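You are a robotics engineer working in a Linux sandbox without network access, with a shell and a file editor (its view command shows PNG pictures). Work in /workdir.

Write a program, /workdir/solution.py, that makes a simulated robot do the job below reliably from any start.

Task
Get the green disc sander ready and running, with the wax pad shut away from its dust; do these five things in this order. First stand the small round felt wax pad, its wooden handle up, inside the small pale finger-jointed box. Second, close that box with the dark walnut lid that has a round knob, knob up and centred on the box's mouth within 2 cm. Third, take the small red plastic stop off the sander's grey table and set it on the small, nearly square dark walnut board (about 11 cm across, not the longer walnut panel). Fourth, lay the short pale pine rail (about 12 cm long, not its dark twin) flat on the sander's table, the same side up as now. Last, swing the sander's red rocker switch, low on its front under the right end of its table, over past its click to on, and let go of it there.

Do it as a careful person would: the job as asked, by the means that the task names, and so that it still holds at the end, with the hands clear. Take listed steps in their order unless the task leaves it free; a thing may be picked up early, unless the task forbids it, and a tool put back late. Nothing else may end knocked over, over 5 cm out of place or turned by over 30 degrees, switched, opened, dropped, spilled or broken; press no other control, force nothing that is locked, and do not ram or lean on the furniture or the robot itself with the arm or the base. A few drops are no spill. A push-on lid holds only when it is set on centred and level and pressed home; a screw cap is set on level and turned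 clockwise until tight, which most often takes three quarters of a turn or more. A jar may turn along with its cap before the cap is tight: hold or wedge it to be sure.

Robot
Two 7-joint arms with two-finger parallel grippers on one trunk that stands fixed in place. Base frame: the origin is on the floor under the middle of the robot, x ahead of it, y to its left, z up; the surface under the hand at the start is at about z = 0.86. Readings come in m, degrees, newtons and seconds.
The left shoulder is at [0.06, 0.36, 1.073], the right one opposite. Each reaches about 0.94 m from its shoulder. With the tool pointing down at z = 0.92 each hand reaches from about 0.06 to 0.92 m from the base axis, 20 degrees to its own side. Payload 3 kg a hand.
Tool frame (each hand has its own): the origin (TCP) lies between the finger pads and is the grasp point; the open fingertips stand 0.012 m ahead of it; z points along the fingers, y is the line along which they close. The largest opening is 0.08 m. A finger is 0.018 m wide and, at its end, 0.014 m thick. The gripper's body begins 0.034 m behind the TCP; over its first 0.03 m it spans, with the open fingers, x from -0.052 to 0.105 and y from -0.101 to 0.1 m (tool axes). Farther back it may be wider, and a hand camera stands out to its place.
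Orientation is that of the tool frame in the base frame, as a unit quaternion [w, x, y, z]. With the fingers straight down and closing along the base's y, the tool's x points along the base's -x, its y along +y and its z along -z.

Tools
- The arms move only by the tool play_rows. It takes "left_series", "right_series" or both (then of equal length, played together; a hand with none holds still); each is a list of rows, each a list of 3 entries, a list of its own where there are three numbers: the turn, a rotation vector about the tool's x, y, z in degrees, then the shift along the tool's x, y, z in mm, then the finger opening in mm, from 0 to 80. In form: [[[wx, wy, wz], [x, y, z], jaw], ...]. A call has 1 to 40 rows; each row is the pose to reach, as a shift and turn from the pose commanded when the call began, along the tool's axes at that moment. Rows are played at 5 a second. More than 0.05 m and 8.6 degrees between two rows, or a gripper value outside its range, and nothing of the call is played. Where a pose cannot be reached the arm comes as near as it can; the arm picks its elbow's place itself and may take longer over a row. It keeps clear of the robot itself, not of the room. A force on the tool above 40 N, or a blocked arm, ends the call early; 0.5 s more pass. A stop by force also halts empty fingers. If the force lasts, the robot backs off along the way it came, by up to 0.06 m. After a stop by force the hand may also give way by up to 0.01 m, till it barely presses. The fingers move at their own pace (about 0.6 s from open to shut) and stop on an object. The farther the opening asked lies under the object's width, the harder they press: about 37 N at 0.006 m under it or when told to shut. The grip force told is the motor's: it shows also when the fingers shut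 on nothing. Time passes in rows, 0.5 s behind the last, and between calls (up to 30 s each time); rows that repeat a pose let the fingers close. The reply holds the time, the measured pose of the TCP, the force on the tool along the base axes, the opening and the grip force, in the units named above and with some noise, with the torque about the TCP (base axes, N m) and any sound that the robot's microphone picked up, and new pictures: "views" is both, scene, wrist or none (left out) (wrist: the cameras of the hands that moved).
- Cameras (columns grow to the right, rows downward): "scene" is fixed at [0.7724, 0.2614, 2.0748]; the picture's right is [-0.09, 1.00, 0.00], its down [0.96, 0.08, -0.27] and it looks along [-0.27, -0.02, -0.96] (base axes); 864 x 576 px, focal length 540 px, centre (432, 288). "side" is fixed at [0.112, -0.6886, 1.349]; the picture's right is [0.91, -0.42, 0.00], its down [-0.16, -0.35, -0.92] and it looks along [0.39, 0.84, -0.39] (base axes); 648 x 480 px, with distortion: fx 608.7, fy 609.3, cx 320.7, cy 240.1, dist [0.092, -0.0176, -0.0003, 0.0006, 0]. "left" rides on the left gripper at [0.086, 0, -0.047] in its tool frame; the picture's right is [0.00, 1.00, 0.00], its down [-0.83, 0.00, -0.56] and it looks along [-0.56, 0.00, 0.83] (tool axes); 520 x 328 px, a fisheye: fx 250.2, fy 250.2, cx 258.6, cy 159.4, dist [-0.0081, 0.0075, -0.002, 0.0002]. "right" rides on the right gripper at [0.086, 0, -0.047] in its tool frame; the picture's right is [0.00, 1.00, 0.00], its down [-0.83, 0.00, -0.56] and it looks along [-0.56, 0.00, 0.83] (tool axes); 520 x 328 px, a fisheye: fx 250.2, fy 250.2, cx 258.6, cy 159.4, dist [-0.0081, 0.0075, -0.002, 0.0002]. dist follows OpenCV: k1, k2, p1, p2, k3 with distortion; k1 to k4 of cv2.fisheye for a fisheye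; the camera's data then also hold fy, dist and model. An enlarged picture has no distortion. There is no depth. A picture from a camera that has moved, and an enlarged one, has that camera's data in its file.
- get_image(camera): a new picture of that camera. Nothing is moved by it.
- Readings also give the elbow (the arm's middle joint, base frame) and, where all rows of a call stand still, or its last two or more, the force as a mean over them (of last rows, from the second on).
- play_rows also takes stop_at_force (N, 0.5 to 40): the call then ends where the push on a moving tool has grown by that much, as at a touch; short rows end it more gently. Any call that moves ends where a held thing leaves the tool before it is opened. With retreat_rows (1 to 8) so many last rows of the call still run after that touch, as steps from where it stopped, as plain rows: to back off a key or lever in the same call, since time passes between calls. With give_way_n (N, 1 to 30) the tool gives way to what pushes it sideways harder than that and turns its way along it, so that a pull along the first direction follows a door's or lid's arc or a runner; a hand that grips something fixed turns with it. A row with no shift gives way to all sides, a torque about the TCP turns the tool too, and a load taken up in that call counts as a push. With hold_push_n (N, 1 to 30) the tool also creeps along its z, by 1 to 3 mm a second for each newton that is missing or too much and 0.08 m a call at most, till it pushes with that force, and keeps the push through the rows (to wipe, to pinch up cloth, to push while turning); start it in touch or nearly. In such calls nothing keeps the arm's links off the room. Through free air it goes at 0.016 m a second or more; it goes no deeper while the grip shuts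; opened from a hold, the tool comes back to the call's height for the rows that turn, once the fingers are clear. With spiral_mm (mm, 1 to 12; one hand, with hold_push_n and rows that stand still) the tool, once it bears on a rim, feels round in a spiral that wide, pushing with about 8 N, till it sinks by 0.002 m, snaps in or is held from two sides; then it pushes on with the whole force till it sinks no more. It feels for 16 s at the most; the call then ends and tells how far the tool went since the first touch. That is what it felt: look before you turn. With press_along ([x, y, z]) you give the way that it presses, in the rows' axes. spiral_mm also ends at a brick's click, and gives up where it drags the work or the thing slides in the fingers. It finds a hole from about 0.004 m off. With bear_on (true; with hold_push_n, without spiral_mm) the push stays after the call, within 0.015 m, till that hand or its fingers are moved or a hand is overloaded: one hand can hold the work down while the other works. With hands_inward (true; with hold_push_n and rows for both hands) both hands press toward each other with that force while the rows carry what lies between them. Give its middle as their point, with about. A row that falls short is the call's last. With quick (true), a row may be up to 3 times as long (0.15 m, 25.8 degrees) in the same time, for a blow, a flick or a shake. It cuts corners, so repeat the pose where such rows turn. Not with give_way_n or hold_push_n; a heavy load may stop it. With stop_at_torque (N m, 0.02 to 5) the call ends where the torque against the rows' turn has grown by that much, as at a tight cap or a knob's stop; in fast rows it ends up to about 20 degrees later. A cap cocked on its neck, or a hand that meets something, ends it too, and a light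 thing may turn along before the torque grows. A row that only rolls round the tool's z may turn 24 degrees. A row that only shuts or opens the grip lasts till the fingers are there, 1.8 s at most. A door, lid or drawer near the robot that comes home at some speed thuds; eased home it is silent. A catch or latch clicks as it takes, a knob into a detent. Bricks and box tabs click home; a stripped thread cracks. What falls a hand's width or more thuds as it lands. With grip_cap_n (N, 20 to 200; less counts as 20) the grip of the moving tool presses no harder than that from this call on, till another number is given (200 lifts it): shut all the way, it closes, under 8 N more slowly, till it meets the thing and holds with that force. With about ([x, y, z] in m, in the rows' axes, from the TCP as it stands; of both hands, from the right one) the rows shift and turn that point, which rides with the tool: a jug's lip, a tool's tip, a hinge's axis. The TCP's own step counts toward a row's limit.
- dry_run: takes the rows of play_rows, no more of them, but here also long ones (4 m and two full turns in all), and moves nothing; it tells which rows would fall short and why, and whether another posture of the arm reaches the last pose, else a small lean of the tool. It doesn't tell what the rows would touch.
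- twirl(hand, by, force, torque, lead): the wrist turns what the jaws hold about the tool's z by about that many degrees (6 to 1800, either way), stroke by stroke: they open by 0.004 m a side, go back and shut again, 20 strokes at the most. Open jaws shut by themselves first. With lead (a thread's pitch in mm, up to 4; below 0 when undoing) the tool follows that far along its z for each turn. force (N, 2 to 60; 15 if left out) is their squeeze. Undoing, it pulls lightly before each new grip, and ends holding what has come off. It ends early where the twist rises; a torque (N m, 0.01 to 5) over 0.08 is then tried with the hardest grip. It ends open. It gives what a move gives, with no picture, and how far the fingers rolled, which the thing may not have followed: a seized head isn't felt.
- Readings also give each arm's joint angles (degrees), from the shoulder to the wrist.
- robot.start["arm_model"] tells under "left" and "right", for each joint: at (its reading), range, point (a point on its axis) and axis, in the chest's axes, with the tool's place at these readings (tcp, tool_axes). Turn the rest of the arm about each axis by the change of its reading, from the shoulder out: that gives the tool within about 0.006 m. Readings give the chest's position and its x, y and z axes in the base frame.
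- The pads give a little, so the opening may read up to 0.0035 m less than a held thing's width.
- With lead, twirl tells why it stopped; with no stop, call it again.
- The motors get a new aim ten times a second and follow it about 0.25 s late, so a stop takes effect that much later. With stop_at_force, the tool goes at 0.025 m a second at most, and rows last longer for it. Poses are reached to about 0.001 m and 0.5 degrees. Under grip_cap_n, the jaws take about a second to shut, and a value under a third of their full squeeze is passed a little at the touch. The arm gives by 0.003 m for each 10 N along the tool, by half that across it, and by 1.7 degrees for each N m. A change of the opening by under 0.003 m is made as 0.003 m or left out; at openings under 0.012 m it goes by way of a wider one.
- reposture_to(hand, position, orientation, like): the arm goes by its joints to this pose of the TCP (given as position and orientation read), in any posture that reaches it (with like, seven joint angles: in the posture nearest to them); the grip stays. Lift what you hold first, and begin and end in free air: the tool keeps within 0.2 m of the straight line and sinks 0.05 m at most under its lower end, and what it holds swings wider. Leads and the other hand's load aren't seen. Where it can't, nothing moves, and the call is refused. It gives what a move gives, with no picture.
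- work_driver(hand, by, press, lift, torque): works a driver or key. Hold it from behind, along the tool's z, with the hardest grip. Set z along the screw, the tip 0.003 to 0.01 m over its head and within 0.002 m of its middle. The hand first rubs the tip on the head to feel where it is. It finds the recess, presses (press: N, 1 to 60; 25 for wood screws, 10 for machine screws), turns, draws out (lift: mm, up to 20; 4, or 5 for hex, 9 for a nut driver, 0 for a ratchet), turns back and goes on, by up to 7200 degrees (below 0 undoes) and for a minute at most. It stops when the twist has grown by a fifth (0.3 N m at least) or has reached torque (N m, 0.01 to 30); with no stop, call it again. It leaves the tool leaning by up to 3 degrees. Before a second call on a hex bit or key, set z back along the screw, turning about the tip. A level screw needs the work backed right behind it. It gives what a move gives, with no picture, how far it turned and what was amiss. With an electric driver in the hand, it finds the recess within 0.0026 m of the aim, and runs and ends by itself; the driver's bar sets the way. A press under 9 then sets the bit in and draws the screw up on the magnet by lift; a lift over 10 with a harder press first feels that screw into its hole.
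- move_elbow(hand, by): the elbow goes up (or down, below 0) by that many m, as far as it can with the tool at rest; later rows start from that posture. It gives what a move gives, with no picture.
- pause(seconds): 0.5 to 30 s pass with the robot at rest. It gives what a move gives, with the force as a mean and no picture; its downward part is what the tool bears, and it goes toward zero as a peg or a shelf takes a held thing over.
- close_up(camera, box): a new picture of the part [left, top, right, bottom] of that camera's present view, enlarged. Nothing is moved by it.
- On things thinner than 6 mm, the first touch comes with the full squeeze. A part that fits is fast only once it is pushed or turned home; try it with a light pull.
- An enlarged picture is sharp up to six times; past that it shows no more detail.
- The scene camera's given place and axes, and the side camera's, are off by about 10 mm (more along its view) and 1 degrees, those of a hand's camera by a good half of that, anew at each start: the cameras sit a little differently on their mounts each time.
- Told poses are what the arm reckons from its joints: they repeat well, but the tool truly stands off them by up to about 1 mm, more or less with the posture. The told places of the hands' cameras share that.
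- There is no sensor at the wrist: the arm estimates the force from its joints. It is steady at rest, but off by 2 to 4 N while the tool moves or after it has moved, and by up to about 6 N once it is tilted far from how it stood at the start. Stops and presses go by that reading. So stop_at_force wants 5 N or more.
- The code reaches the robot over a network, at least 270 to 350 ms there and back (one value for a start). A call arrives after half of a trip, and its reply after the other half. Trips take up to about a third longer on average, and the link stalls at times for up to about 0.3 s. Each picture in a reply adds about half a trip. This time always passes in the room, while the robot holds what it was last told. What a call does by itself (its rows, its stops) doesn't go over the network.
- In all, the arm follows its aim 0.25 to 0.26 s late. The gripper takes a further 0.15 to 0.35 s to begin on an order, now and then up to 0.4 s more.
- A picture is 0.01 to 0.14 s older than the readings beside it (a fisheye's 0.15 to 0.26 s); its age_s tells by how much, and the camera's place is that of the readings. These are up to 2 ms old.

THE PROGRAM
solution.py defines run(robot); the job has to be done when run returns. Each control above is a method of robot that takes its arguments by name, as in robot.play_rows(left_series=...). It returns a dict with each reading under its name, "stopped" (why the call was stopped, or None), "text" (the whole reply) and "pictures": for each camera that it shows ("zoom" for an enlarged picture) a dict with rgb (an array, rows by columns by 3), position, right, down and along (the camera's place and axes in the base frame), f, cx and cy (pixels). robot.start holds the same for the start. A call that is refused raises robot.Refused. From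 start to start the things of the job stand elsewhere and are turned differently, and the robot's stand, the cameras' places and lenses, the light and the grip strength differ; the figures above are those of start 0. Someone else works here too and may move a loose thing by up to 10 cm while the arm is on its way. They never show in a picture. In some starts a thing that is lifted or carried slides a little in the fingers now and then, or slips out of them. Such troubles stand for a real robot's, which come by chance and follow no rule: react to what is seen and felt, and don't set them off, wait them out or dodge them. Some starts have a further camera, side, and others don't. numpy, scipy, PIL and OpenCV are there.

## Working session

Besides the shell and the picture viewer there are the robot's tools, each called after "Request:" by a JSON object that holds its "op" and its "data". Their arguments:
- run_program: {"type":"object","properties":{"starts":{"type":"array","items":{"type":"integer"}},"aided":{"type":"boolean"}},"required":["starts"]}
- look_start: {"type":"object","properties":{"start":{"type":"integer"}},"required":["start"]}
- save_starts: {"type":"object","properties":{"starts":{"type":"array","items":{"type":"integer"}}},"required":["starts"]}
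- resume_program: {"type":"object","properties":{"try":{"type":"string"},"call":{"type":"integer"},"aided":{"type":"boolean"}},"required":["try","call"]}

Start 0 reads:
t: 0.0
left_position: [0.5176, 0.4712, 1.197]
left_orientation: [-0.001, 0.0, 1.0, 0.0]
left_contact_force: [0.0, 0.0, 0.0]
left_torque: [0.0, 0.0, 0.0]
left_width: 0.0799
left_finger_force: 0.1
left_joint angles: [-14.1, -16.3, 0.4, 117.8, 0.1, 78.6, -13.7]
left_elbow: [0.051, 0.3569, 1.3989]
right_position: [0.4841, -0.0273, 1.1826]
right_orientation: [0.0, 0.0, 1.0, 0.0]
right_contact_force: [0.0, 0.0, 0.0]
right_torque: [0.0, 0.0, 0.0]
right_width: 0.0799
right_finger_force: 0.0
right_joint angles: [31.3, -4.3, 6.5, 107.1, 0.5, 77.2, 37.7]
right_elbow: [0.1041, -0.3219, 1.3939]
chest position: [-0.0001, 0.0, 1.073]
chest axes: [[1.0, 0.0, 0.0], [0.0, 1.0, 0.0], [0.0, 0.0, 1.0]]
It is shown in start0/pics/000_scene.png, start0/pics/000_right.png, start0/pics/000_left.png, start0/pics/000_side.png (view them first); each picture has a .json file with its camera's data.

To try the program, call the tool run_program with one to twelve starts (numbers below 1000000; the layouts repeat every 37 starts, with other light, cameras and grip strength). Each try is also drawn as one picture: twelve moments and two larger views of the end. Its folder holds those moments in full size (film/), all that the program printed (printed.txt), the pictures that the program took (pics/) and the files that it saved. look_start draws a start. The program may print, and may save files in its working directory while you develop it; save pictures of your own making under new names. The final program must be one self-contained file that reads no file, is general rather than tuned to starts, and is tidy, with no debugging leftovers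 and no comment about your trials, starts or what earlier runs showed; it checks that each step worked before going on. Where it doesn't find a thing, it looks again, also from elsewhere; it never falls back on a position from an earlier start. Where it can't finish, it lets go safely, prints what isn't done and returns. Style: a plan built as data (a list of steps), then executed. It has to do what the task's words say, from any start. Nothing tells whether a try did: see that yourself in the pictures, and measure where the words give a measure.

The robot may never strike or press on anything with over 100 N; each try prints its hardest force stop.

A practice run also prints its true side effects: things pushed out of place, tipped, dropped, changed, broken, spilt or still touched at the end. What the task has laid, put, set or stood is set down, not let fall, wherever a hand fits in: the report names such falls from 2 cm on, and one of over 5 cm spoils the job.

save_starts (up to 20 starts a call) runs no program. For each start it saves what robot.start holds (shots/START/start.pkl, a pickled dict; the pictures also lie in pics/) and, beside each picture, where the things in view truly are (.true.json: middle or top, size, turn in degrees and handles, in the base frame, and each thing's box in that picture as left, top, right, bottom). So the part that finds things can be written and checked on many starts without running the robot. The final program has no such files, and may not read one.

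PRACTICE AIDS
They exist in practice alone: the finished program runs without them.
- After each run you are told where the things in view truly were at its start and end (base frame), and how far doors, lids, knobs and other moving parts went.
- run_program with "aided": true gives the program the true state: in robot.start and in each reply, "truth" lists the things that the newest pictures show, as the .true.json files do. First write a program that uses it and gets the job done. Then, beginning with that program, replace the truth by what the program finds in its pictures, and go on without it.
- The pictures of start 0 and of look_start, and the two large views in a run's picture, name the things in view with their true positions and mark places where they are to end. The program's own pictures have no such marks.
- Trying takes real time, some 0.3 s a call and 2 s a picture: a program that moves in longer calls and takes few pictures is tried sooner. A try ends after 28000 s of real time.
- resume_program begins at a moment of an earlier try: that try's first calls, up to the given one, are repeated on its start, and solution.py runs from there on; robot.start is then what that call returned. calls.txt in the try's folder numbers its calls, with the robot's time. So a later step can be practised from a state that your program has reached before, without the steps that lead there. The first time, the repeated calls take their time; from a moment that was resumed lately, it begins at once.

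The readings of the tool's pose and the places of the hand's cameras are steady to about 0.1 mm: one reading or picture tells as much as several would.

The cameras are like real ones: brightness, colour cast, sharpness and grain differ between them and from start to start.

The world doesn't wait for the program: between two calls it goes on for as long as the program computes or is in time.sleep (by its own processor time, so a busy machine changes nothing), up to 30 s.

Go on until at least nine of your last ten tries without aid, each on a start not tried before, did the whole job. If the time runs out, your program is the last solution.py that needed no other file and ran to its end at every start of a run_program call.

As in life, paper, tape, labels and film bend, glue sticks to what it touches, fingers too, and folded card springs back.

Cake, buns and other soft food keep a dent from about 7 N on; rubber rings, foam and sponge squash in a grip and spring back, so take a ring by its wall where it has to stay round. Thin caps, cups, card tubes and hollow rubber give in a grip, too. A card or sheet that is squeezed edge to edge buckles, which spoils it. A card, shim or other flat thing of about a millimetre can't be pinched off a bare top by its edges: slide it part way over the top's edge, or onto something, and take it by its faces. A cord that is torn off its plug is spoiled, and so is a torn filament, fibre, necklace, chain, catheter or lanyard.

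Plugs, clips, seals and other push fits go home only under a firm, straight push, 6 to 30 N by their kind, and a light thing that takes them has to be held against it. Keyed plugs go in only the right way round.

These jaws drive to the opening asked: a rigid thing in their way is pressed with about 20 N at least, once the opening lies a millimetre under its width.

```bash
cd /workdir; ls -laR . | head -50; for f in start0/pics/*.json; do echo $f; cat $f; echo; done; nproc; free -g; python3 -c "import cv2,scipy,numpy,PIL,sys;print(cv2.__version__,scipy.__version__,numpy.__version__,sys.version)"; pip list 2>/dev/null
```

```text
.:
total 16
drwxr-xr-x  4 agent agent 4096 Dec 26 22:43 .
drwxr-xr-x 22 root  root  4096 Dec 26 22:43 ..
drwxr-xr-x  2 agent agent 4096 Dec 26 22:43 pics
drwxr-xr-x  3 agent agent 4096 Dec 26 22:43 start0

./pics:
total 8
drwxr-xr-x 2 agent agent 4096 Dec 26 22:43 .
drwxr-xr-x 4 agent agent 4096 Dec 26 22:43 ..

./start0:
total 12
drwxr-xr-x 3 agent agent 4096 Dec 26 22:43 .
drwxr-xr-x 4 agent agent 4096 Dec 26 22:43 ..
drwxr-xr-x 2 agent agent 4096 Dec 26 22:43 pics

./start0/pics:
total 1940
drwxr-xr-x 2 agent agent   4096 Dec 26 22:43 .
drwxr-xr-x 3 agent agent   4096 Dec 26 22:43 ..
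-rw-r--r-- 1 agent agent    273 Jan  1  1970 000_left.json
-rw-r--r-- 1 agent agent 324026 Jan  1  1970 000_left.png
-rw-r--r-- 1 agent agent    273 Jan  1  1970 000_right.json
-rw-r--r-- 1 agent agent 299239 Jan  1  1970 000_right.png
-rw-r--r-- 1 agent agent    194 Jan  1  1970 000_scene.json
-rw-r--r-- 1 agent agent 807877 Jan  1  1970 000_scene.png
-rw-r--r-- 1 agent agent    275 Jan  1  1970 000_side.json
-rw-r--r-- 1 agent agent 518508 Jan  1  1970 000_side.png
start0/pics/000_left.json
{"position": [0.4327, 0.4713, 1.2446], "right": [-0.0005, 1.0, -0.0008], "down": [0.8268, 0.0009, 0.5624], "along": [0.5624, -0.0004, -0.8268], "f": 250.2, "cx": 258.6, "cy": 159.4, "fy": 250.2, "dist": [-0.0081, 0.0075, -0.002, 0.0002], "model": "fisheye", "age_s": 0.224}
start0/pics/000_right.json
{"position": [0.3991, -0.0278, 1.2303], "right": [-0.0009, 1.0, -0.0002], "down": [0.8265, 0.0009, 0.5629], "along": [0.5629, 0.0002, -0.8265], "f": 250.2, "cx": 258.6, "cy": 159.4, "fy": 250.2, "dist": [-0.0081, 0.0075, -0.002, 0.0002], "model": "fisheye", "age_s": 0.181}
start0/pics/000_scene.json
{"position": [0.7724, 0.2614, 2.0748], "right": [-0.0869, 0.9962, 0.0], "down": [0.9603, 0.0838, -0.266], "along": [-0.265, -0.0231, -0.964], "f": 540.4, "cx": 432.0, "cy": 288.0, "age_s": 0.03}
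start0/pics/000_side.json
{"position": [0.112, -0.6886, 1.349], "right": [0.9067, -0.4219, 0.0], "down": [-0.1635, -0.3514, -0.9219], "along": [0.3889, 0.8358, -0.3875], "f": 608.7, "cx": 320.7, "cy": 240.1, "fy": 609.3, "dist": [0.092, -0.0176, -0.0003, 0.0006, 0], "model": "radial", "age_s": 0.025}
2
               total        used        free      shared  buff/cache   available
Mem:               3           0           3           0           0           3
Swap:              0           0           0
4.12.0 1.16.1 2.3.5 3.13.15 (main, Aug  5 2026, 12:25:43) [GCC 15.3.0]
```

View /workdir/start0/pics/000_scene.png

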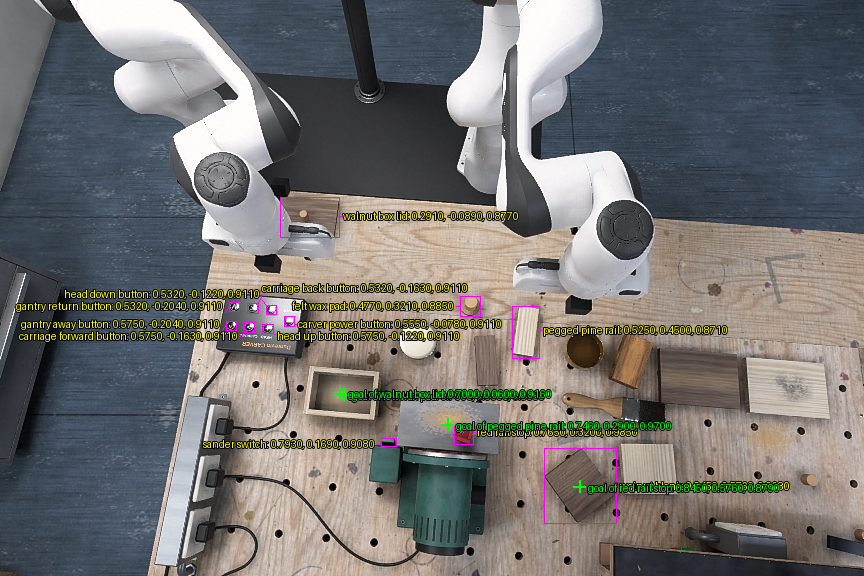

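View /workdir/start0/pics/000_right.png

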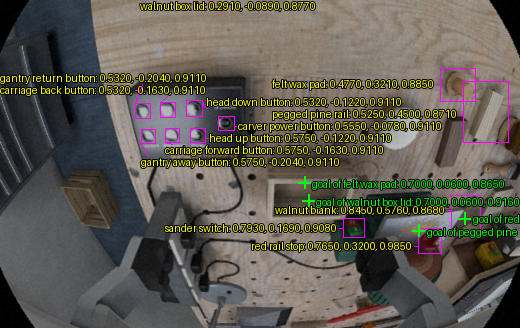

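View /workdir/start0/pics/000_left.png

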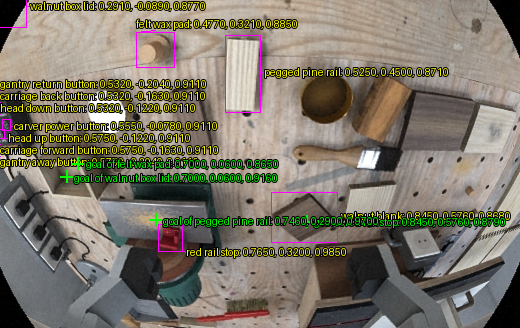

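View /workdir/start0/pics/000_side.png

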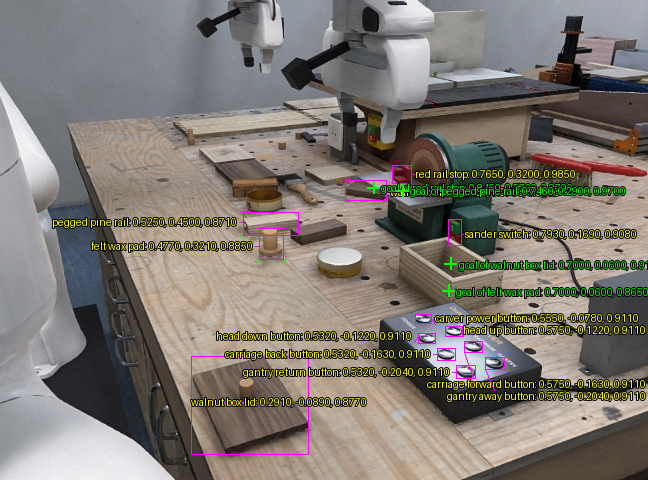

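Request:
{"op": "save_starts", "data": {"starts": [0,1,2,3,4,5,6,7,8,9,10,11,12,13,14,15,16,17,18,19]}}

```text
shots/0: start.pkl, pics/000_scene.true.json, pics/000_right.true.json, pics/000_left.true.json, pics/000_side.true.json
shots/1: start.pkl, pics/000_scene.true.json, pics/000_right.true.json, pics/000_left.true.json, pics/000_side.true.json
shots/2: start.pkl, pics/000_scene.true.json, pics/000_right.true.json, pics/000_left.true.json, pics/000_side.true.json
shots/3: start.pkl, pics/000_scene.true.json, pics/000_right.true.json, pics/000_left.true.json, pics/000_side.true.json
shots/4: start.pkl, pics/000_scene.true.json, pics/000_right.true.json, pics/000_left.true.json, pics/000_side.true.json
shots/5: start.pkl, pics/000_scene.true.json, pics/000_right.true.json, pics/000_left.true.json, pics/000_side.true.json
shots/6: start.pkl, pics/000_scene.true.json, pics/000_right.true.json, pics/000_left.true.json, pics/000_side.true.json
shots/7: start.pkl, pics/000_scene.true.json, pics/000_right.true.json, pics/000_left.true.json, pics/000_side.true.json
shots/8: start.pkl, pics/000_scene.true.json, pics/000_right.true.json, pics/000_left.true.json, pics/000_side.true.json
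shots/9: start.pkl, pics/000_scene.true.json, pics/000_right.true.json, pics/000_left.true.json, pics/000_side.true.json
shots/10: start.pkl, pics/000_scene.true.json, pics/000_right.true.json, pics/000_left.true.json, pics/000_side.true.json
shots/11: start.pkl, pics/000_scene.true.json, pics/000_right.true.json, pics/000_left.true.json, pics/000_side.true.json
shots/12: start.pkl, pics/000_scene.true.json, pics/000_right.true.json, pics/000_left.true.json, pics/000_side.true.json
shots/13: start.pkl, pics/000_scene.true.json, pics/000_right.true.json, pics/000_left.true.json, pics/000_side.true.json
shots/14: start.pkl, pics/000_scene.true.json, pics/000_right.true.json, pics/000_left.true.json, pics/000_side.true.json
shots/15: start.pkl, pics/000_scene.true.json, pics/000_right.true.json, pics/000_left.true.json, pics/000_side.true.json
shots/16: start.pkl, pics/000_scene.true.json, pics/000_right.true.json, pics/000_left.true.json, pics/000_side.true.json
shots/17: start.pkl, pics/000_scene.true.json, pics/000_right.true.json, pics/000_left.true.json, pics/000_side.true.json
shots/18: start.pkl, pics/000_scene.true.json, pics/000_right.true.json, pics/000_left.true.json, pics/000_side.true.json
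shots/19: start.pkl, pics/000_scene.true.json, pics/000_right.true.json, pics/000_left.true.json, pics/000_side.true.json
```

```bash
cd /workdir; ls shots/0 shots/0/pics; cat shots/0/pics/000_scene.true.json; python3 -c "
import pickle
d=pickle.load(open('shots/0/start.pkl','rb'))
for k,v in d.items():
    if k=='pictures':
        for c,p in v.items(): print(c,{a:(b if a!='rgb' else b.shape) for a,b in p.items()})
    else: print(k,':',v)
"
```

```text
shots/0:
pics
start.pkl

shots/0/pics:
000_left.json
000_left.png
000_left.true.json
000_right.json
000_right.png
000_right.true.json
000_scene.json
000_scene.png
000_scene.true.json
000_side.json
000_side.png
000_side.true.json
{"time_s": 0.0, "things": [{"name": "felt wax pad", "centre": [0.477, 0.321, 0.885], "size": [0.046, 0.046, 0.05], "yaw": -28.0, "tilt": 0, "foot_top_z": [0.86, 0.91], "box": [460, 296, 480, 316]}, {"name": "finger-jointed box", "top": [0.7, 0.06, 0.865], "size": [0.124, 0.074], "yaw": -90.0}, {"name": "walnut box lid", "centre": [0.291, -0.089, 0.877], "size": [0.15, 0.1, 0.034], "yaw": -90.0, "tilt": 0, "foot_top_z": [0.86, 0.894], "box": [280, 197, 339, 237]}, {"name": "box mouth", "top": [0.7, 0.06, 0.916], "size": [0.152, 0.102], "yaw": -90.0}, {"name": "red rail stop", "centre": [0.765, 0.32, 0.985], "size": [0.032, 0.028, 0.03], "yaw": -103.0, "tilt": 0, "foot_top_z": [0.97, 1.0], "box": [454, 426, 473, 444]}, {"name": "walnut blank", "centre": [0.845, 0.576, 0.868], "size": [0.1, 0.11, 0.016], "yaw": -50.0, "tilt": 0, "foot_top_z": [0.86, 0.876], "box": [544, 448, 616, 523]}, {"name": "pegged pine rail", "centre": [0.525, 0.45, 0.871], "size": [0.114, 0.045, 0.022], "yaw": 175.0, "tilt": 0, "foot_top_z": [0.86, 0.882], "box": [512, 306, 539, 358]}, {"name": "sander table", "top": [0.746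, 0.29, 0.97], "size": [0.19, 0.088], "yaw": -90.0}, {"name": "sander switch", "centre": [0.793, 0.169, 0.908], "handles": [[0.788, 0.169, 0.907]], "moves": "turns", "axis": [0.0, 1.0, 0.0], "pivot": [0.794, 0.169, 0.908], "now": -11.0, "shut_open": [-11.0, 11.0], "box": [381, 438, 396, 446]}, {"name": "carver power button", "centre": [0.555, -0.078, 0.911], "handles": [[0.555, -0.078, 0.913]], "moves": "slides", "axis": [0.0, 0.0, -1.0], "now": -0.0, "shut_open": [0.0, 0.002], "box": [284, 316, 294, 326]}, {"name": "head down button", "centre": [0.532, -0.122, 0.911], "handles": [[0.532, -0.122, 0.913]], "moves": "slides", "axis": [0.0, 0.0, -1.0], "now": -0.0, "shut_open": [0.0, 0.002], "box": [266, 305, 276, 314]}, {"name": "head up button", "centre": [0.575, -0.122, 0.911], "handles": [[0.575, -0.122, 0.913]], "moves": "slides", "axis": [0.0, 0.0, -1.0], "now": -0.0, "shut_open": [0.0, 0.002], "box": [262, 324, 273, 333]}, {"name": "carriage back button", "centre": [0.532, -0.163, 0.911], "handles": [[0.532, -0.163, 0.913]], "moves": "slides", "axis": [0.0, 0.0, -1.0], "now": -0.0, "shut_open": [0.0, 0.002], "box": [247, 303, 258, 313]}, {"name": "carriage forward button", "centre": [0.575, -0.163, 0.911], "handles": [[0.575, -0.163, 0.913]], "moves": "slides", "axis": [0.0, 0.0, -1.0], "now": -0.0, "shut_open": [0.0, 0.002], "box": [244, 322, 254, 332]}, {"name": "gantry return button", "centre": [0.532, -0.204, 0.911], "handles": [[0.532, -0.204, 0.913]], "moves": "slides", "axis": [0.0, 0.0, -1.0], "now": -0.0, "shut_open": [0.0, 0.002], "box": [229, 302, 239, 311]}, {"name": "gantry away button", "centre": [0.575, -0.204, 0.911], "handles": [[0.575, -0.204, 0.913]], "moves": "slides", "axis": [0.0, 0.0, -1.0], "now": -0.0, "shut_open": [0.0, 0.002], "box": [226,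 321, 236, 330]}]}stopped : None
text : t: 0.0
left_position: [0.5176, 0.4712, 1.197]
left_orientation: [-0.001, 0.0, 1.0, 0.0]
left_contact_force: [0.0, 0.0, 0.0]
left_torque: [0.0, 0.0, 0.0]
left_width: 0.0799
left_finger_force: 0.1
left_joint angles: [-14.1, -16.3, 0.4, 117.8, 0.1, 78.6, -13.7]
left_elbow: [0.051, 0.3569, 1.3989]
right_position: [0.4841, -0.0273, 1.1826]
right_orientation: [0.0, 0.0, 1.0, 0.0]
right_contact_force: [0.0, 0.0, 0.0]
right_torque: [0.0, 0.0, 0.0]
right_width: 0.0799
right_finger_force: 0.0
right_joint angles: [31.3, -4.3, 6.5, 107.1, 0.5, 77.2, 37.7]
right_elbow: [0.1041, -0.3219, 1.3939]
chest position: [-0.0001, 0.0, 1.073]
chest axes: [[1.0, 0.0, 0.0], [0.0, 1.0, 0.0], [0.0, 0.0, 1.0]]
t : 0.0
left_position : [0.5176, 0.4712, 1.197]
left_orientation : [-0.001, 0.0, 1.0, 0.0]
left_contact_force : [0.0, 0.0, 0.0]
left_torque : [0.0, 0.0, 0.0]
left_width : 0.0799
left_finger_force : 0.1
left_joint angles : [-14.1, -16.3, 0.4, 117.8, 0.1, 78.6, -13.7]
left_elbow : [0.051, 0.3569, 1.3989]
right_position : [0.4841, -0.0273, 1.1826]
right_orientation : [0.0, 0.0, 1.0, 0.0]
right_contact_force : [0.0, 0.0, 0.0]
right_torque : [0.0, 0.0, 0.0]
right_width : 0.0799
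right_finger_force : 0.0
right_joint angles : [31.3, -4.3, 6.5, 107.1, 0.5, 77.2, 37.7]
right_elbow : [0.1041, -0.3219, 1.3939]
chest position : [-0.0001, 0.0, 1.073]
chest axes : [[1.0, 0.0, 0.0], [0.0, 1.0, 0.0], [0.0, 0.0, 1.0]]
scene {'position': array([0.7724, 0.2614, 2.0748]), 'right': array([-0.0869,  0.9962,  0.    ]), 'down': array([ 0.9603,  0.0838, -0.266 ]), 'along': array([-0.265 , -0.0231, -0.964 ]), 'f': 540.4, 'cx': 432.0, 'cy': 288.0, 'age_s': 0.03, 'rgb': (576, 864, 3)}
right {'position': array([ 0.3991, -0.0278,  1.2303]), 'right': array([-9.e-04,  1.e+00, -2.e-04]), 'down': array([0.8265, 0.0009, 0.5629]), 'along': array([ 5.629e-01,  2.000e-04, -8.265e-01]), 'f': 250.2, 'cx': 258.6, 'cy': 159.4, 'fy': 250.2, 'dist': array([-0.0081,  0.0075, -0.002 ,  0.0002]), 'model': 'fisheye', 'age_s': 0.181, 'rgb': (328, 520, 3)}
left {'position': array([0.4327, 0.4713, 1.2446]), 'right': array([-5.e-04,  1.e+00, -8.e-04]), 'down': array([0.8268, 0.0009, 0.5624]), 'along': array([ 5.624e-01, -4.000e-04, -8.268e-01]), 'f': 250.2, 'cx': 258.6, 'cy': 159.4, 'fy': 250.2, 'dist': array([-0.0081,  0.0075, -0.002 ,  0.0002]), 'model': 'fisheye', 'age_s': 0.224, 'rgb': (328, 520, 3)}
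side {'position': array([ 0.112 , -0.6886,  1.349 ]), 'right': array([ 0.9067, -0.4219,  0.    ]), 'down': array([-0.1635, -0.3514, -0.9219]), 'along': array([ 0.3889,  0.8358, -0.3875]), 'f': 608.7, 'cx': 320.7, 'cy': 240.1, 'fy': 609.3, 'dist': array([ 0.092 , -0.0176, -0.0003,  0.0006,  0.    ]), 'model': 'radial', 'age_s': 0.025, 'rgb': (480, 648, 3)}
arm_model : {'left': {'at': [-14.07, -16.34, 0.35, 117.78, 0.14, 78.62, -13.73], 'range': [[-164.0, 164.0], [-99.0, 99.0], [-164.0, 164.0], [6.0, 174.0], [-164.0, 164.0], [-33.0, 179.0], [-209.0, 119.0]], 'point': [[0.06, 0.36, 0.0], [0.06, 0.36, 0.0], [-0.0262, 0.3384, 0.3032], [0.0507, 0.3571, 0.3264], [0.4322, 0.4503, 0.3311], [0.4322, 0.4503, 0.3311], [0.5176, 0.4712, 0.224]], 'axis': [[0.0, 0.0, -1.0], [-0.2431, 0.97, 0.0], [0.2729, 0.0684, -0.9596], [-0.2374, 0.9714, 0.0017], [-0.952, -0.233, 0.1984], [-0.2378, 0.9713, -0.0006], [0.0009, 0.0008, 1.0]], 'slides': [False, False, False, False, False, False, False], 'tcp': [0.5175, 0.4711, 0.124], 'tool_axes': [[-1.0, -0.0005, 0.0009], [-0.0005, 1.0, -0.0008], [-0.0009, -0.0008, -1.0]]}, 'right': {'at': [31.31, -4.35, 6.54, 107.13, 0.49, 77.21, 37.69], 'range': [[-164.0, 164.0], [-99.0, 99.0], [-164.0, 164.0], [6.0, 174.0], [-164.0, 164.0], [-33.0, 179.0], [-209.0, 119.0]], 'point': [[0.06, -0.36, 0.0], [0.06, -0.36, 0.0], [0.0395, -0.3724, 0.3151], [0.1045, -0.3219, 0.3213], [0.4147, -0.0811, 0.3166], [0.4147, -0.0811, 0.3166], [0.4842, -0.0273, 0.2096]], 'axis': [[0.0, 0.0, 1.0], [-0.5197, 0.8543, 0.0], [-0.0648, -0.0394, 0.9971], [-0.6134, 0.7897, -0.0086], [0.7713, 0.5966, -0.2217], [-0.6119, 0.7909, -0.0002], [-0.0002, -0.0004, -1.0]], 'slides': [False, False, False, False, False, False, False], 'tcp': [0.4842, -0.0273, 0.1096], 'tool_axes': [[-1.0, -0.0007, 0.0002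], [-0.0007, 1.0, -0.0004], [-0.0002, -0.0004, -1.0]]}}
```

Request:
{"op": "save_starts", "data": {"starts": [20,21,22,23,24,25,26,27,28,29,30,31,32,33,34,35,36]}}

```text
shots/20: start.pkl, pics/000_scene.true.json, pics/000_right.true.json, pics/000_left.true.json, pics/000_side.true.json
shots/21: start.pkl, pics/000_scene.true.json, pics/000_right.true.json, pics/000_left.true.json, pics/000_side.true.json
shots/22: start.pkl, pics/000_scene.true.json, pics/000_right.true.json, pics/000_left.true.json, pics/000_side.true.json
shots/23: start.pkl, pics/000_scene.true.json, pics/000_right.true.json, pics/000_left.true.json, pics/000_side.true.json
shots/24: start.pkl, pics/000_scene.true.json, pics/000_right.true.json, pics/000_left.true.json, pics/000_side.true.json
shots/25: start.pkl, pics/000_scene.true.json, pics/000_right.true.json, pics/000_left.true.json, pics/000_side.true.json
shots/26: start.pkl, pics/000_scene.true.json, pics/000_right.true.json, pics/000_left.true.json, pics/000_side.true.json
shots/27: start.pkl, pics/000_scene.true.json, pics/000_right.true.json, pics/000_left.true.json, pics/000_side.true.json
shots/28: start.pkl, pics/000_scene.true.json, pics/000_right.true.json, pics/000_left.true.json, pics/000_side.true.json
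shots/29: start.pkl, pics/000_scene.true.json, pics/000_right.true.json, pics/000_left.true.json, pics/000_side.true.json
shots/30: start.pkl, pics/000_scene.true.json, pics/000_right.true.json, pics/000_left.true.json, pics/000_side.true.json
shots/31: start.pkl, pics/000_scene.true.json, pics/000_right.true.json, pics/000_left.true.json, pics/000_side.true.json
shots/32: start.pkl, pics/000_scene.true.json, pics/000_right.true.json, pics/000_left.true.json, pics/000_side.true.json
shots/33: start.pkl, pics/000_scene.true.json, pics/000_right.true.json, pics/000_left.true.json, pics/000_side.true.json
shots/34: start.pkl, pics/000_scene.true.json, pics/000_right.true.json, pics/000_left.true.json, pics/000_side.true.json
shots/35: start.pkl, pics/000_scene.true.json, pics/000_right.true.json, pics/000_left.true.json, pics/000_side.true.json
shots/36: start.pkl, pics/000_scene.true.json, pics/000_right.true.json, pics/000_left.true.json, pics/000_side.true.json
```

```bash
cd /workdir; cat > tr.py <<'E'
import json,glob,pickle,numpy as np
def truth(s):
    T={}
    for f in glob.glob(f'/workdir/shots/{s}/pics/*.true.json'):
        for t in json.load(open(f))['things']:
            T.setdefault(t['name'],t)
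    return T
def start(s): return pickle.load(open(f'/workdir/shots/{s}/start.pkl','rb'))
E
python3 -c "
from tr import *
for s in range(20):
    T=truth(s);d=start(s)
    o=f'{s:2d} '
    for n in ['felt wax pad','finger-jointed box','walnut box lid','red rail stop','walnut blank','pegged pine rail','sander table','sander switch']:
        t=T.get(n)
        if t is None: o+=n[:4]+' NONE|';continue
        p=t.get('centre',t.get('top'))
        o+='%.3f %.3f %.3f %s|'%(*p,t.get('yaw',t.get('axis')))
    print(o)
for s in range(20):
    d=start(s);print(s,list(d['pictures']),d['left_position'],d['right_position'],d['chest position'],d['pictures']['scene']['position'],d['pictures']['scene']['f'],d['pictures']['left']['f'])
"
```

```text
 0 0.477 0.321 0.885 -28.0|0.700 0.060 0.865 -90.0|0.291 -0.089 0.877 -90.0|0.765 0.320 0.985 -103.0|0.845 0.576 0.868 -50.0|0.525 0.450 0.871 175.0|0.746 0.290 0.970 -90.0|0.793 0.169 0.908 [0.0, 1.0, 0.0]|
 1 0.493 0.164 0.885 -24.0|0.700 0.110 0.865 -90.0|0.291 -0.032 0.877 -90.0|0.717 0.406 0.985 79.0|0.830 0.629 0.868 107.0|0.620 0.512 0.871 -175.0|0.746 0.340 0.970 -90.0|0.793 0.219 0.908 [0.0, 1.0, 0.0]|
 2 0.368 0.163 0.885 32.0|0.700 0.110 0.865 -90.0|0.428 0.008 0.877 -90.0|0.753 0.299 0.985 -133.0|0.872 0.579 0.868 110.0|0.414 0.556 0.871 -161.0|0.746 0.340 0.970 -90.0|0.793 0.219 0.908 [0.0, 1.0, 0.0]|
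 3 0.801 -0.052 0.885 109.0|0.700 -0.090 0.865 -90.0|0.288 -0.120 0.877 -90.0|0.715 0.171 0.985 -121.0|0.881 0.386 0.868 146.0|0.682 0.329 0.871 -4.0|0.746 0.140 0.970 -90.0|0.793 0.019 0.908 [0.0, 1.0, 0.0]|
 4 0.449 -0.142 0.885 -3.0|0.750 -0.240 0.865 -90.0|0.358 -0.316 0.877 -90.0|0.779 0.073 0.985 -177.0|0.928 0.215 0.868 2.0|0.706 0.175 0.871 -157.0|0.796 -0.010 0.970 -90.0|0.843 -0.131 0.908 [0.0, 1.0, 0.0]|
 5 0.475 -0.044 0.885 155.0|0.700 -0.190 0.865 -90.0|0.273 -0.255 0.877 -90.0|0.764 0.047 0.985 -6.0|0.861 0.287 0.868 158.0|0.456 0.199 0.871 104.0|0.746 0.040 0.970 -90.0|0.793 -0.081 0.908 [0.0, 1.0, 0.0]|
 6 0.587 0.076 0.885 -147.0|0.750 0.060 0.865 -90.0|0.442 -0.049 0.877 -90.0|0.775 0.313 0.985 20.0|0.864 0.513 0.868 68.0|0.526 0.474 0.871 -91.0|0.796 0.290 0.970 -90.0|0.843 0.169 0.908 [0.0, 1.0, 0.0]|
 7 0.359 0.210 0.885 135.0|0.700 0.110 0.865 -90.0|0.431 -0.004 0.877 -90.0|0.772 0.398 0.985 16.0|0.865 0.551 0.868 94.0|0.466 0.464 0.871 -68.0|0.746 0.340 0.970 -90.0|0.793 0.219 0.908 [0.0, 1.0, 0.0]|
 8 0.431 0.027 0.885 -35.0|0.750 0.110 0.865 -90.0|0.506 0.218 0.877 -90.0|0.769 0.380 0.985 -158.0|0.830 0.600 0.868 177.0|0.488 0.436 0.871 33.0|0.796 0.340 0.970 -90.0|0.843 0.219 0.908 [0.0, 1.0, 0.0]|
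 9 0.375 0.008 0.885 -168.0|0.700 -0.190 0.865 -90.0|0.319 -0.362 0.877 -90.0|0.717 -0.033 0.985 -151.0|0.884 0.298 0.868 -103.0|0.549 0.211 0.871 160.0|0.746 0.040 0.970 -90.0|0.793 -0.081 0.908 [0.0, 1.0, 0.0]|
10 0.506 0.095 0.885 41.0|0.700 0.110 0.865 -90.0|0.334 0.001 0.877 -90.0|0.770 0.325 0.985 -114.0|0.818 0.538 0.868 175.0|0.472 0.448 0.871 64.0|0.746 0.340 0.970 -90.0|0.793 0.219 0.908 [0.0, 1.0, 0.0]|
11 0.712 0.066 0.885 -119.0|0.750 -0.140 0.865 -90.0|0.415 -0.034 0.877 -90.0|0.825 0.091 0.985 110.0|0.835 0.286 0.868 86.0|0.594 0.271 0.871 -161.0|0.796 0.090 0.970 -90.0|0.843 -0.031 0.908 [0.0, 1.0, 0.0]|
12 0.430 0.171 0.885 170.0|0.700 0.010 0.865 -90.0|0.401 -0.130 0.877 -90.0|0.768 0.312 0.985 69.0|0.806 0.470 0.868 3.0|0.610 0.440 0.871 179.0|0.746 0.240 0.970 -90.0|0.793 0.119 0.908 [0.0, 1.0, 0.0]|
13 0.494 0.126 0.885 122.0|0.700 0.110 0.865 -90.0|0.381 0.254 0.877 -90.0|0.780 0.422 0.985 123.0|0.822 0.597 0.868 15.0|0.609 0.498 0.871 -177.0|0.746 0.340 0.970 -90.0|0.793 0.219 0.908 [0.0, 1.0, 0.0]|
14 0.727 0.014 0.885 39.0|0.750 -0.140 0.865 -90.0|0.400 -0.195 0.877 -90.0|0.810 0.120 0.985 -145.0|0.861 0.312 0.868 -105.0|0.678 0.296 0.871 -180.0|0.796 0.090 0.970 -90.0|0.843 -0.031 0.908 [0.0, 1.0, 0.0]|
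15 0.330 0.126 0.885 -154.0|0.700 0.110 0.865 -90.0|0.433 0.018 0.877 -90.0|0.764 0.376 0.985 126.0|0.802 0.574 0.868 -129.0|0.433 0.467 0.871 54.0|0.746 0.340 0.970 -90.0|0.793 0.219 0.908 [0.0, 1.0, 0.0]|
16 0.482 0.129 0.885 56.0|0.700 0.110 0.865 -90.0|0.377 0.155 0.877 -90.0|0.727 0.393 0.985 -171.0|0.855 0.591 0.868 93.0|0.731 0.511 0.871 114.0|0.746 0.340 0.970 -90.0|0.793 0.219 0.908 [0.0, 1.0, 0.0]|
17 0.507 0.145 0.885 22.0|0.700 0.110 0.865 -90.0|0.324 0.217 0.877 -90.0|0.740 0.420 0.985 -150.0|0.807 0.543 0.868 117.0|0.606 0.526 0.871 -9.0|0.746 0.340 0.970 -90.0|0.793 0.219 0.908 [0.0, 1.0, 0.0]|
18 0.546 -0.102 0.885 -100.0|0.750 -0.140 0.865 -90.0|0.346 -0.007 0.877 -90.0|0.804 0.154 0.985 -29.0|0.938 0.308 0.868 -168.0|0.467 0.161 0.871 158.0|0.796 0.090 0.970 -90.0|0.843 -0.031 0.908 [0.0, 1.0, 0.0]|
19 0.501 -0.079 0.885 -8.0|0.750 -0.140 0.865 -90.0|0.408 -0.302 0.877 -90.0|0.815 0.100 0.985 -20.0|0.860 0.394 0.868 -94.0|0.473 0.200 0.871 7.0|0.796 0.090 0.970 -90.0|0.843 -0.031 0.908 [0.0, 1.0, 0.0]|
0 ['scene', 'right', 'left', 'side'] [0.5176, 0.4712, 1.197] [0.4841, -0.0273, 1.1826] [-0.0001, 0.0, 1.073] [0.7724 0.2614 2.0748] 540.4 250.2
1 ['scene', 'right', 'left', 'side'] [0.4172, 0.3557, 1.2858] [0.6036, -0.06, 1.185] [-0.0001, -0.0001, 1.073] [ 0.3668 -0.0649  2.0373] 614.9 250.2
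2 ['scene', 'right', 'left', 'side'] [0.4477, 0.402, 1.2471] [0.6075, -0.0538, 1.187] [-0.0002, -0.0, 1.0731] [0.6926 0.1006 1.9938] 744.3 250.2
3 ['scene', 'right', 'left', 'side'] [0.5502, 0.3094, 1.2046] [0.5332, -0.113, 1.2023] [-0.0001, -0.0001, 1.0728] [0.7853 0.1666 2.0094] 468.9 250.2
4 ['scene', 'right', 'left', 'side'] [0.6312, 0.1802, 1.2485] [0.5825, -0.2782, 1.225] [0.0001, 0.0001, 1.0731] [0.6178 0.0764 2.0308] 544.8 250.2
5 ['scene', 'right', 'left', 'side'] [0.6023, 0.2023, 1.1809] [0.5495, -0.2078, 1.2104] [-0.0002, 0.0001, 1.073] [ 0.5678 -0.3092  1.9923] 791.3 250.2
6 ['scene', 'right', 'left', 'side'] [0.5165, 0.3615, 1.2017] [0.5578, -0.0465, 1.2504] [-0.0001, -0.0002, 1.0731] [0.8865 0.332  1.9627] 525.1 250.2
7 ['scene', 'right', 'left', 'side'] [0.3532, 0.4319, 1.2702] [0.5572, -0.0482, 1.2683] [-0.0, 0.0001, 1.0731] [0.5441 0.0534 2.0036] 790.2 250.2
8 ['scene', 'right', 'left', 'side'] [0.5032, 0.4365, 1.2574] [0.4849, 0.0211, 1.1823] [0.0, -0.0001, 1.073] [0.4862 0.1388 2.0037] 574.8 250.2
9 ['scene', 'right', 'left', 'side'] [0.6077, 0.2345, 1.2486] [0.5528, -0.2332, 1.2037] [0.0002, -0.0, 1.0729] [ 0.4897 -0.1188  2.07  ] 709.4 250.2
10 ['scene', 'right', 'left', 'side'] [0.4917, 0.4236, 1.2777] [0.5567, -0.0593, 1.248] [-0.0, -0.0002, 1.0729] [0.4326 0.1363 2.0259] 517.7 250.2
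11 ['scene', 'right', 'left', 'side'] [0.5534, 0.2108, 1.2582] [0.4932, -0.1639, 1.2715] [0.0002, -0.0001, 1.0728] [ 6.8770e-01 -2.0000e-04  1.9496e+00] 601.3 250.2
12 ['scene', 'right', 'left', 'side'] [0.5746, 0.3938, 1.1833] [0.6131, -0.1464, 1.1968] [0.0001, 0.0001, 1.073] [0.568  0.1012 2.0147] 704.9 250.2
13 ['scene', 'right', 'left', 'side'] [0.4548, 0.5085, 1.2159] [0.4841, 0.0314, 1.2602] [0.0, 0.0001, 1.073] [0.3017 0.1911 1.9341] 489.0 250.2
14 ['scene', 'right', 'left', 'side'] [0.4723, 0.2795, 1.2465] [0.6111, -0.2253, 1.1803] [0.0002, 0.0, 1.0729] [0.6629 0.0774 1.9876] 488.9 250.2
15 ['scene', 'right', 'left', 'side'] [0.5154, 0.4342, 1.2511] [0.4839, 0.0329, 1.2385] [0.0001, -0.0001, 1.0731] [0.2197 0.4899 2.3092] 791.3 250.2
16 ['scene', 'right', 'left', 'side'] [0.4379, 0.5342, 1.2604] [0.5249, -0.0511, 1.2258] [0.0, -0.0, 1.0731] [0.904  0.3427 1.9325] 512.9 250.2
17 ['scene', 'right', 'left', 'side'] [0.3816, 0.3897, 1.2428] [0.4839, -0.0351, 1.208] [0.0, -0.0001, 1.0728] [0.7521 0.3631 1.9519] 508.9 250.2
18 ['scene', 'right', 'left', 'side'] [0.6421, 0.2603, 1.2251] [0.5086, -0.2068, 1.1806] [0.0001, -0.0001, 1.073] [ 0.5167 -0.0991  2.0206] 755.4 250.2
19 ['scene', 'right', 'left', 'side'] [0.4584, 0.1592, 1.2501] [0.5086, -0.2463, 1.2277] [0.0001, 0.0001, 1.0729] [0.7668 0.2686 1.9887] 475.2 250.2
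```

```bash
cd /workdir; python3 -c "
from tr import *
for s in range(20,37):
    T=truth(s);d=start(s)
    o=f'{s:2d} '
    for n in ['felt wax pad','finger-jointed box','walnut box lid','red rail stop','walnut blank','pegged pine rail','sander table','sander switch']:
        t=T.get(n)
        if t is None: o+=n[:4]+' NONE|';continue
        p=t.get('centre',t.get('top'))
        o+='%.3f %.3f %.3f %s|'%(*p,t.get('yaw',''))
    print(o)
for s in range(20,37):
    d=start(s);print(s,len(d['pictures']),d['pictures']['scene']['position'],d['pictures']['scene']['f'],d['pictures']['scene']['rgb'].shape)
import cv2
for k in range(0,37,4):
    ims=[]
    for s in range(k,k+4):
        if s<37:
            im=start(s)['pictures']['scene']['rgb'][:,:,::-1].copy(); cv2.putText(im,str(s),(10,40),0,1.2,(0,255,255),2)
        else: im=np.zeros((576,864,3),np.uint8)
        ims.append(im)
    cv2.imwrite(f'pics/m{k}.png',np.vstack([np.hstack(ims[:2]),np.hstack(ims[2:])]))
"
```

```text
20 0.347 -0.030 0.885 101.0|0.700 -0.190 0.865 -90.0|0.281 -0.313 0.877 -90.0|0.761 0.005 0.985 -49.0|0.828 0.334 0.868 -73.0|0.442 0.094 0.871 109.0|0.746 0.040 0.970 -90.0|0.793 -0.081 0.908 |
21 0.436 0.007 0.885 -179.0|0.800 -0.090 0.865 -90.0|0.359 -0.256 0.877 -90.0|0.878 0.105 0.985 -60.0|0.961 0.385 0.868 18.0|0.820 0.316 0.871 -10.0|0.846 0.140 0.970 -90.0|0.893 0.019 0.908 |
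22 0.570 -0.228 0.885 26.0|0.700 -0.190 0.865 -90.0|0.431 -0.019 0.877 -90.0|0.747 0.095 0.985 50.0|0.841 0.296 0.868 -140.0|0.413 0.133 0.871 122.0|0.746 0.040 0.970 -90.0|0.793 -0.081 0.908 |
23 0.588 0.002 0.885 47.0|0.700 0.060 0.865 -90.0|0.275 -0.027 0.877 -90.0|0.770 0.373 0.985 -150.0|0.845 0.536 0.868 -53.0|0.422 0.387 0.871 -103.0|0.746 0.290 0.970 -90.0|0.793 0.169 0.908 |
24 0.524 -0.012 0.885 67.0|0.750 -0.140 0.865 -90.0|0.335 -0.056 0.877 -90.0|0.773 0.098 0.985 -29.0|0.906 0.300 0.868 -27.0|0.491 0.295 0.871 -34.0|0.796 0.090 0.970 -90.0|0.843 -0.031 0.908 |
25 0.502 0.116 0.885 139.0|0.700 0.160 0.865 -90.0|0.330 0.050 0.877 -90.0|0.769 0.462 0.985 -15.0|0.873 0.658 0.868 -3.0|0.442 0.548 0.871 -97.0|0.746 0.390 0.970 -90.0|0.793 0.269 0.908 |
26 0.606 -0.139 0.885 21.0|0.700 -0.090 0.865 -90.0|0.383 -0.304 0.877 -90.0|0.723 0.127 0.985 -180.0|0.892 0.390 0.868 -89.0|0.505 0.307 0.871 164.0|0.746 0.140 0.970 -90.0|0.793 0.019 0.908 |
27 0.671 0.297 0.885 99.0|0.700 0.160 0.865 -90.0|0.340 0.364 0.877 -90.0|0.725 0.458 0.985 43.0|0.840 0.660 0.868 -13.0|0.436 0.601 0.871 125.0|0.746 0.390 0.970 -90.0|0.793 0.269 0.908 |
28 0.526 0.016 0.885 -40.0|0.700 0.060 0.865 -90.0|0.314 -0.068 0.877 -90.0|0.745 0.237 0.985 -63.0|0.814 0.545 0.868 -132.0|0.405 0.387 0.871 -41.0|0.746 0.290 0.970 -90.0|0.793 0.169 0.908 |
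29 0.684 0.205 0.885 -83.0|0.700 0.060 0.865 -90.0|0.304 0.001 0.877 -90.0|0.747 0.377 0.985 5.0|0.821 0.528 0.868 77.0|0.472 0.439 0.871 4.0|0.746 0.290 0.970 -90.0|0.793 0.169 0.908 |
30 0.507 0.100 0.885 1.0|0.700 0.160 0.865 -90.0|0.338 0.027 0.877 -90.0|0.766 0.335 0.985 -130.0|0.843 0.646 0.868 50.0|0.682 0.560 0.871 -153.0|0.746 0.390 0.970 -90.0|0.793 0.269 0.908 |
31 0.411 0.288 0.885 -121.0|0.700 0.160 0.865 -90.0|0.443 0.013 0.877 -90.0|0.728 0.351 0.985 118.0|0.805 0.596 0.868 -32.0|0.643 0.566 0.871 -180.0|0.746 0.390 0.970 -90.0|0.793 0.269 0.908 |
32 0.325 -0.069 0.885 172.0|0.700 -0.190 0.865 -90.0|0.440 0.011 0.877 -90.0|0.722 0.118 0.985 -35.0|0.809 0.329 0.868 -76.0|0.474 0.191 0.871 1.0|0.746 0.040 0.970 -90.0|0.793 -0.081 0.908 |
33 0.453 -0.078 0.885 -146.0|0.700 -0.190 0.865 -90.0|0.311 -0.219 0.877 -90.0|0.750 -0.017 0.985 11.0|0.854 0.336 0.868 -84.0|0.437 0.220 0.871 117.0|0.746 0.040 0.970 -90.0|0.793 -0.081 0.908 |
34 0.538 0.046 0.885 -7.0|0.700 0.110 0.865 -90.0|0.304 0.047 0.877 -90.0|0.722 0.294 0.985 -25.0|0.813 0.611 0.868 -108.0|0.615 0.495 0.871 13.0|0.746 0.340 0.970 -90.0|0.793 0.219 0.908 |
35 0.515 -0.266 0.885 86.0|0.700 -0.190 0.865 -90.0|0.363 -0.052 0.877 -90.0|0.755 0.066 0.985 105.0|0.877 0.242 0.868 -34.0|0.459 0.306 0.871 70.0|0.746 0.040 0.970 -90.0|0.793 -0.081 0.908 |
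36 0.442 -0.075 0.885 44.0|0.750 -0.140 0.865 -90.0|0.416 -0.319 0.877 -90.0|0.825 0.089 0.985 180.0|0.862 0.376 0.868 -156.0|0.499 0.191 0.871 32.0|0.796 0.090 0.970 -90.0|0.843 -0.031 0.908 |
20 4 [0.7722 0.2166 1.9876] 528.0 (576, 864, 3)
21 4 [0.7776 0.3301 2.027 ] 472.8 (576, 864, 3)
22 4 [0.8039 0.0371 1.935 ] 582.5 (576, 864, 3)
23 4 [0.7446 0.0956 2.0362] 707.2 (576, 864, 3)
24 4 [0.4126 0.2304 2.0078] 758.4 (576, 864, 3)
25 4 [0.6575 0.5025 2.0573] 475.1 (576, 864, 3)
26 4 [ 0.6887 -0.2896  2.0001] 698.9 (576, 864, 3)
27 4 [0.7326 0.5001 1.9626] 525.3 (576, 864, 3)
28 4 [0.8131 0.2609 2.0158] 557.9 (576, 864, 3)
29 4 [0.6757 0.2416 2.0269] 558.3 (576, 864, 3)
30 4 [0.5136 0.5423 2.0603] 575.2 (576, 864, 3)
31 4 [0.6365 0.0423 1.9734] 791.3 (576, 864, 3)
32 4 [ 0.4152 -0.0056  2.0044] 684.1 (576, 864, 3)
33 4 [0.7419 0.015  2.007 ] 610.5 (576, 864, 3)
34 4 [0.4371 0.4733 2.0463] 634.5 (576, 864, 3)
35 4 [ 0.607  -0.1348  1.9879] 767.3 (576, 864, 3)
36 4 [0.6115 0.0904 2.0392] 523.9 (576, 864, 3)
```

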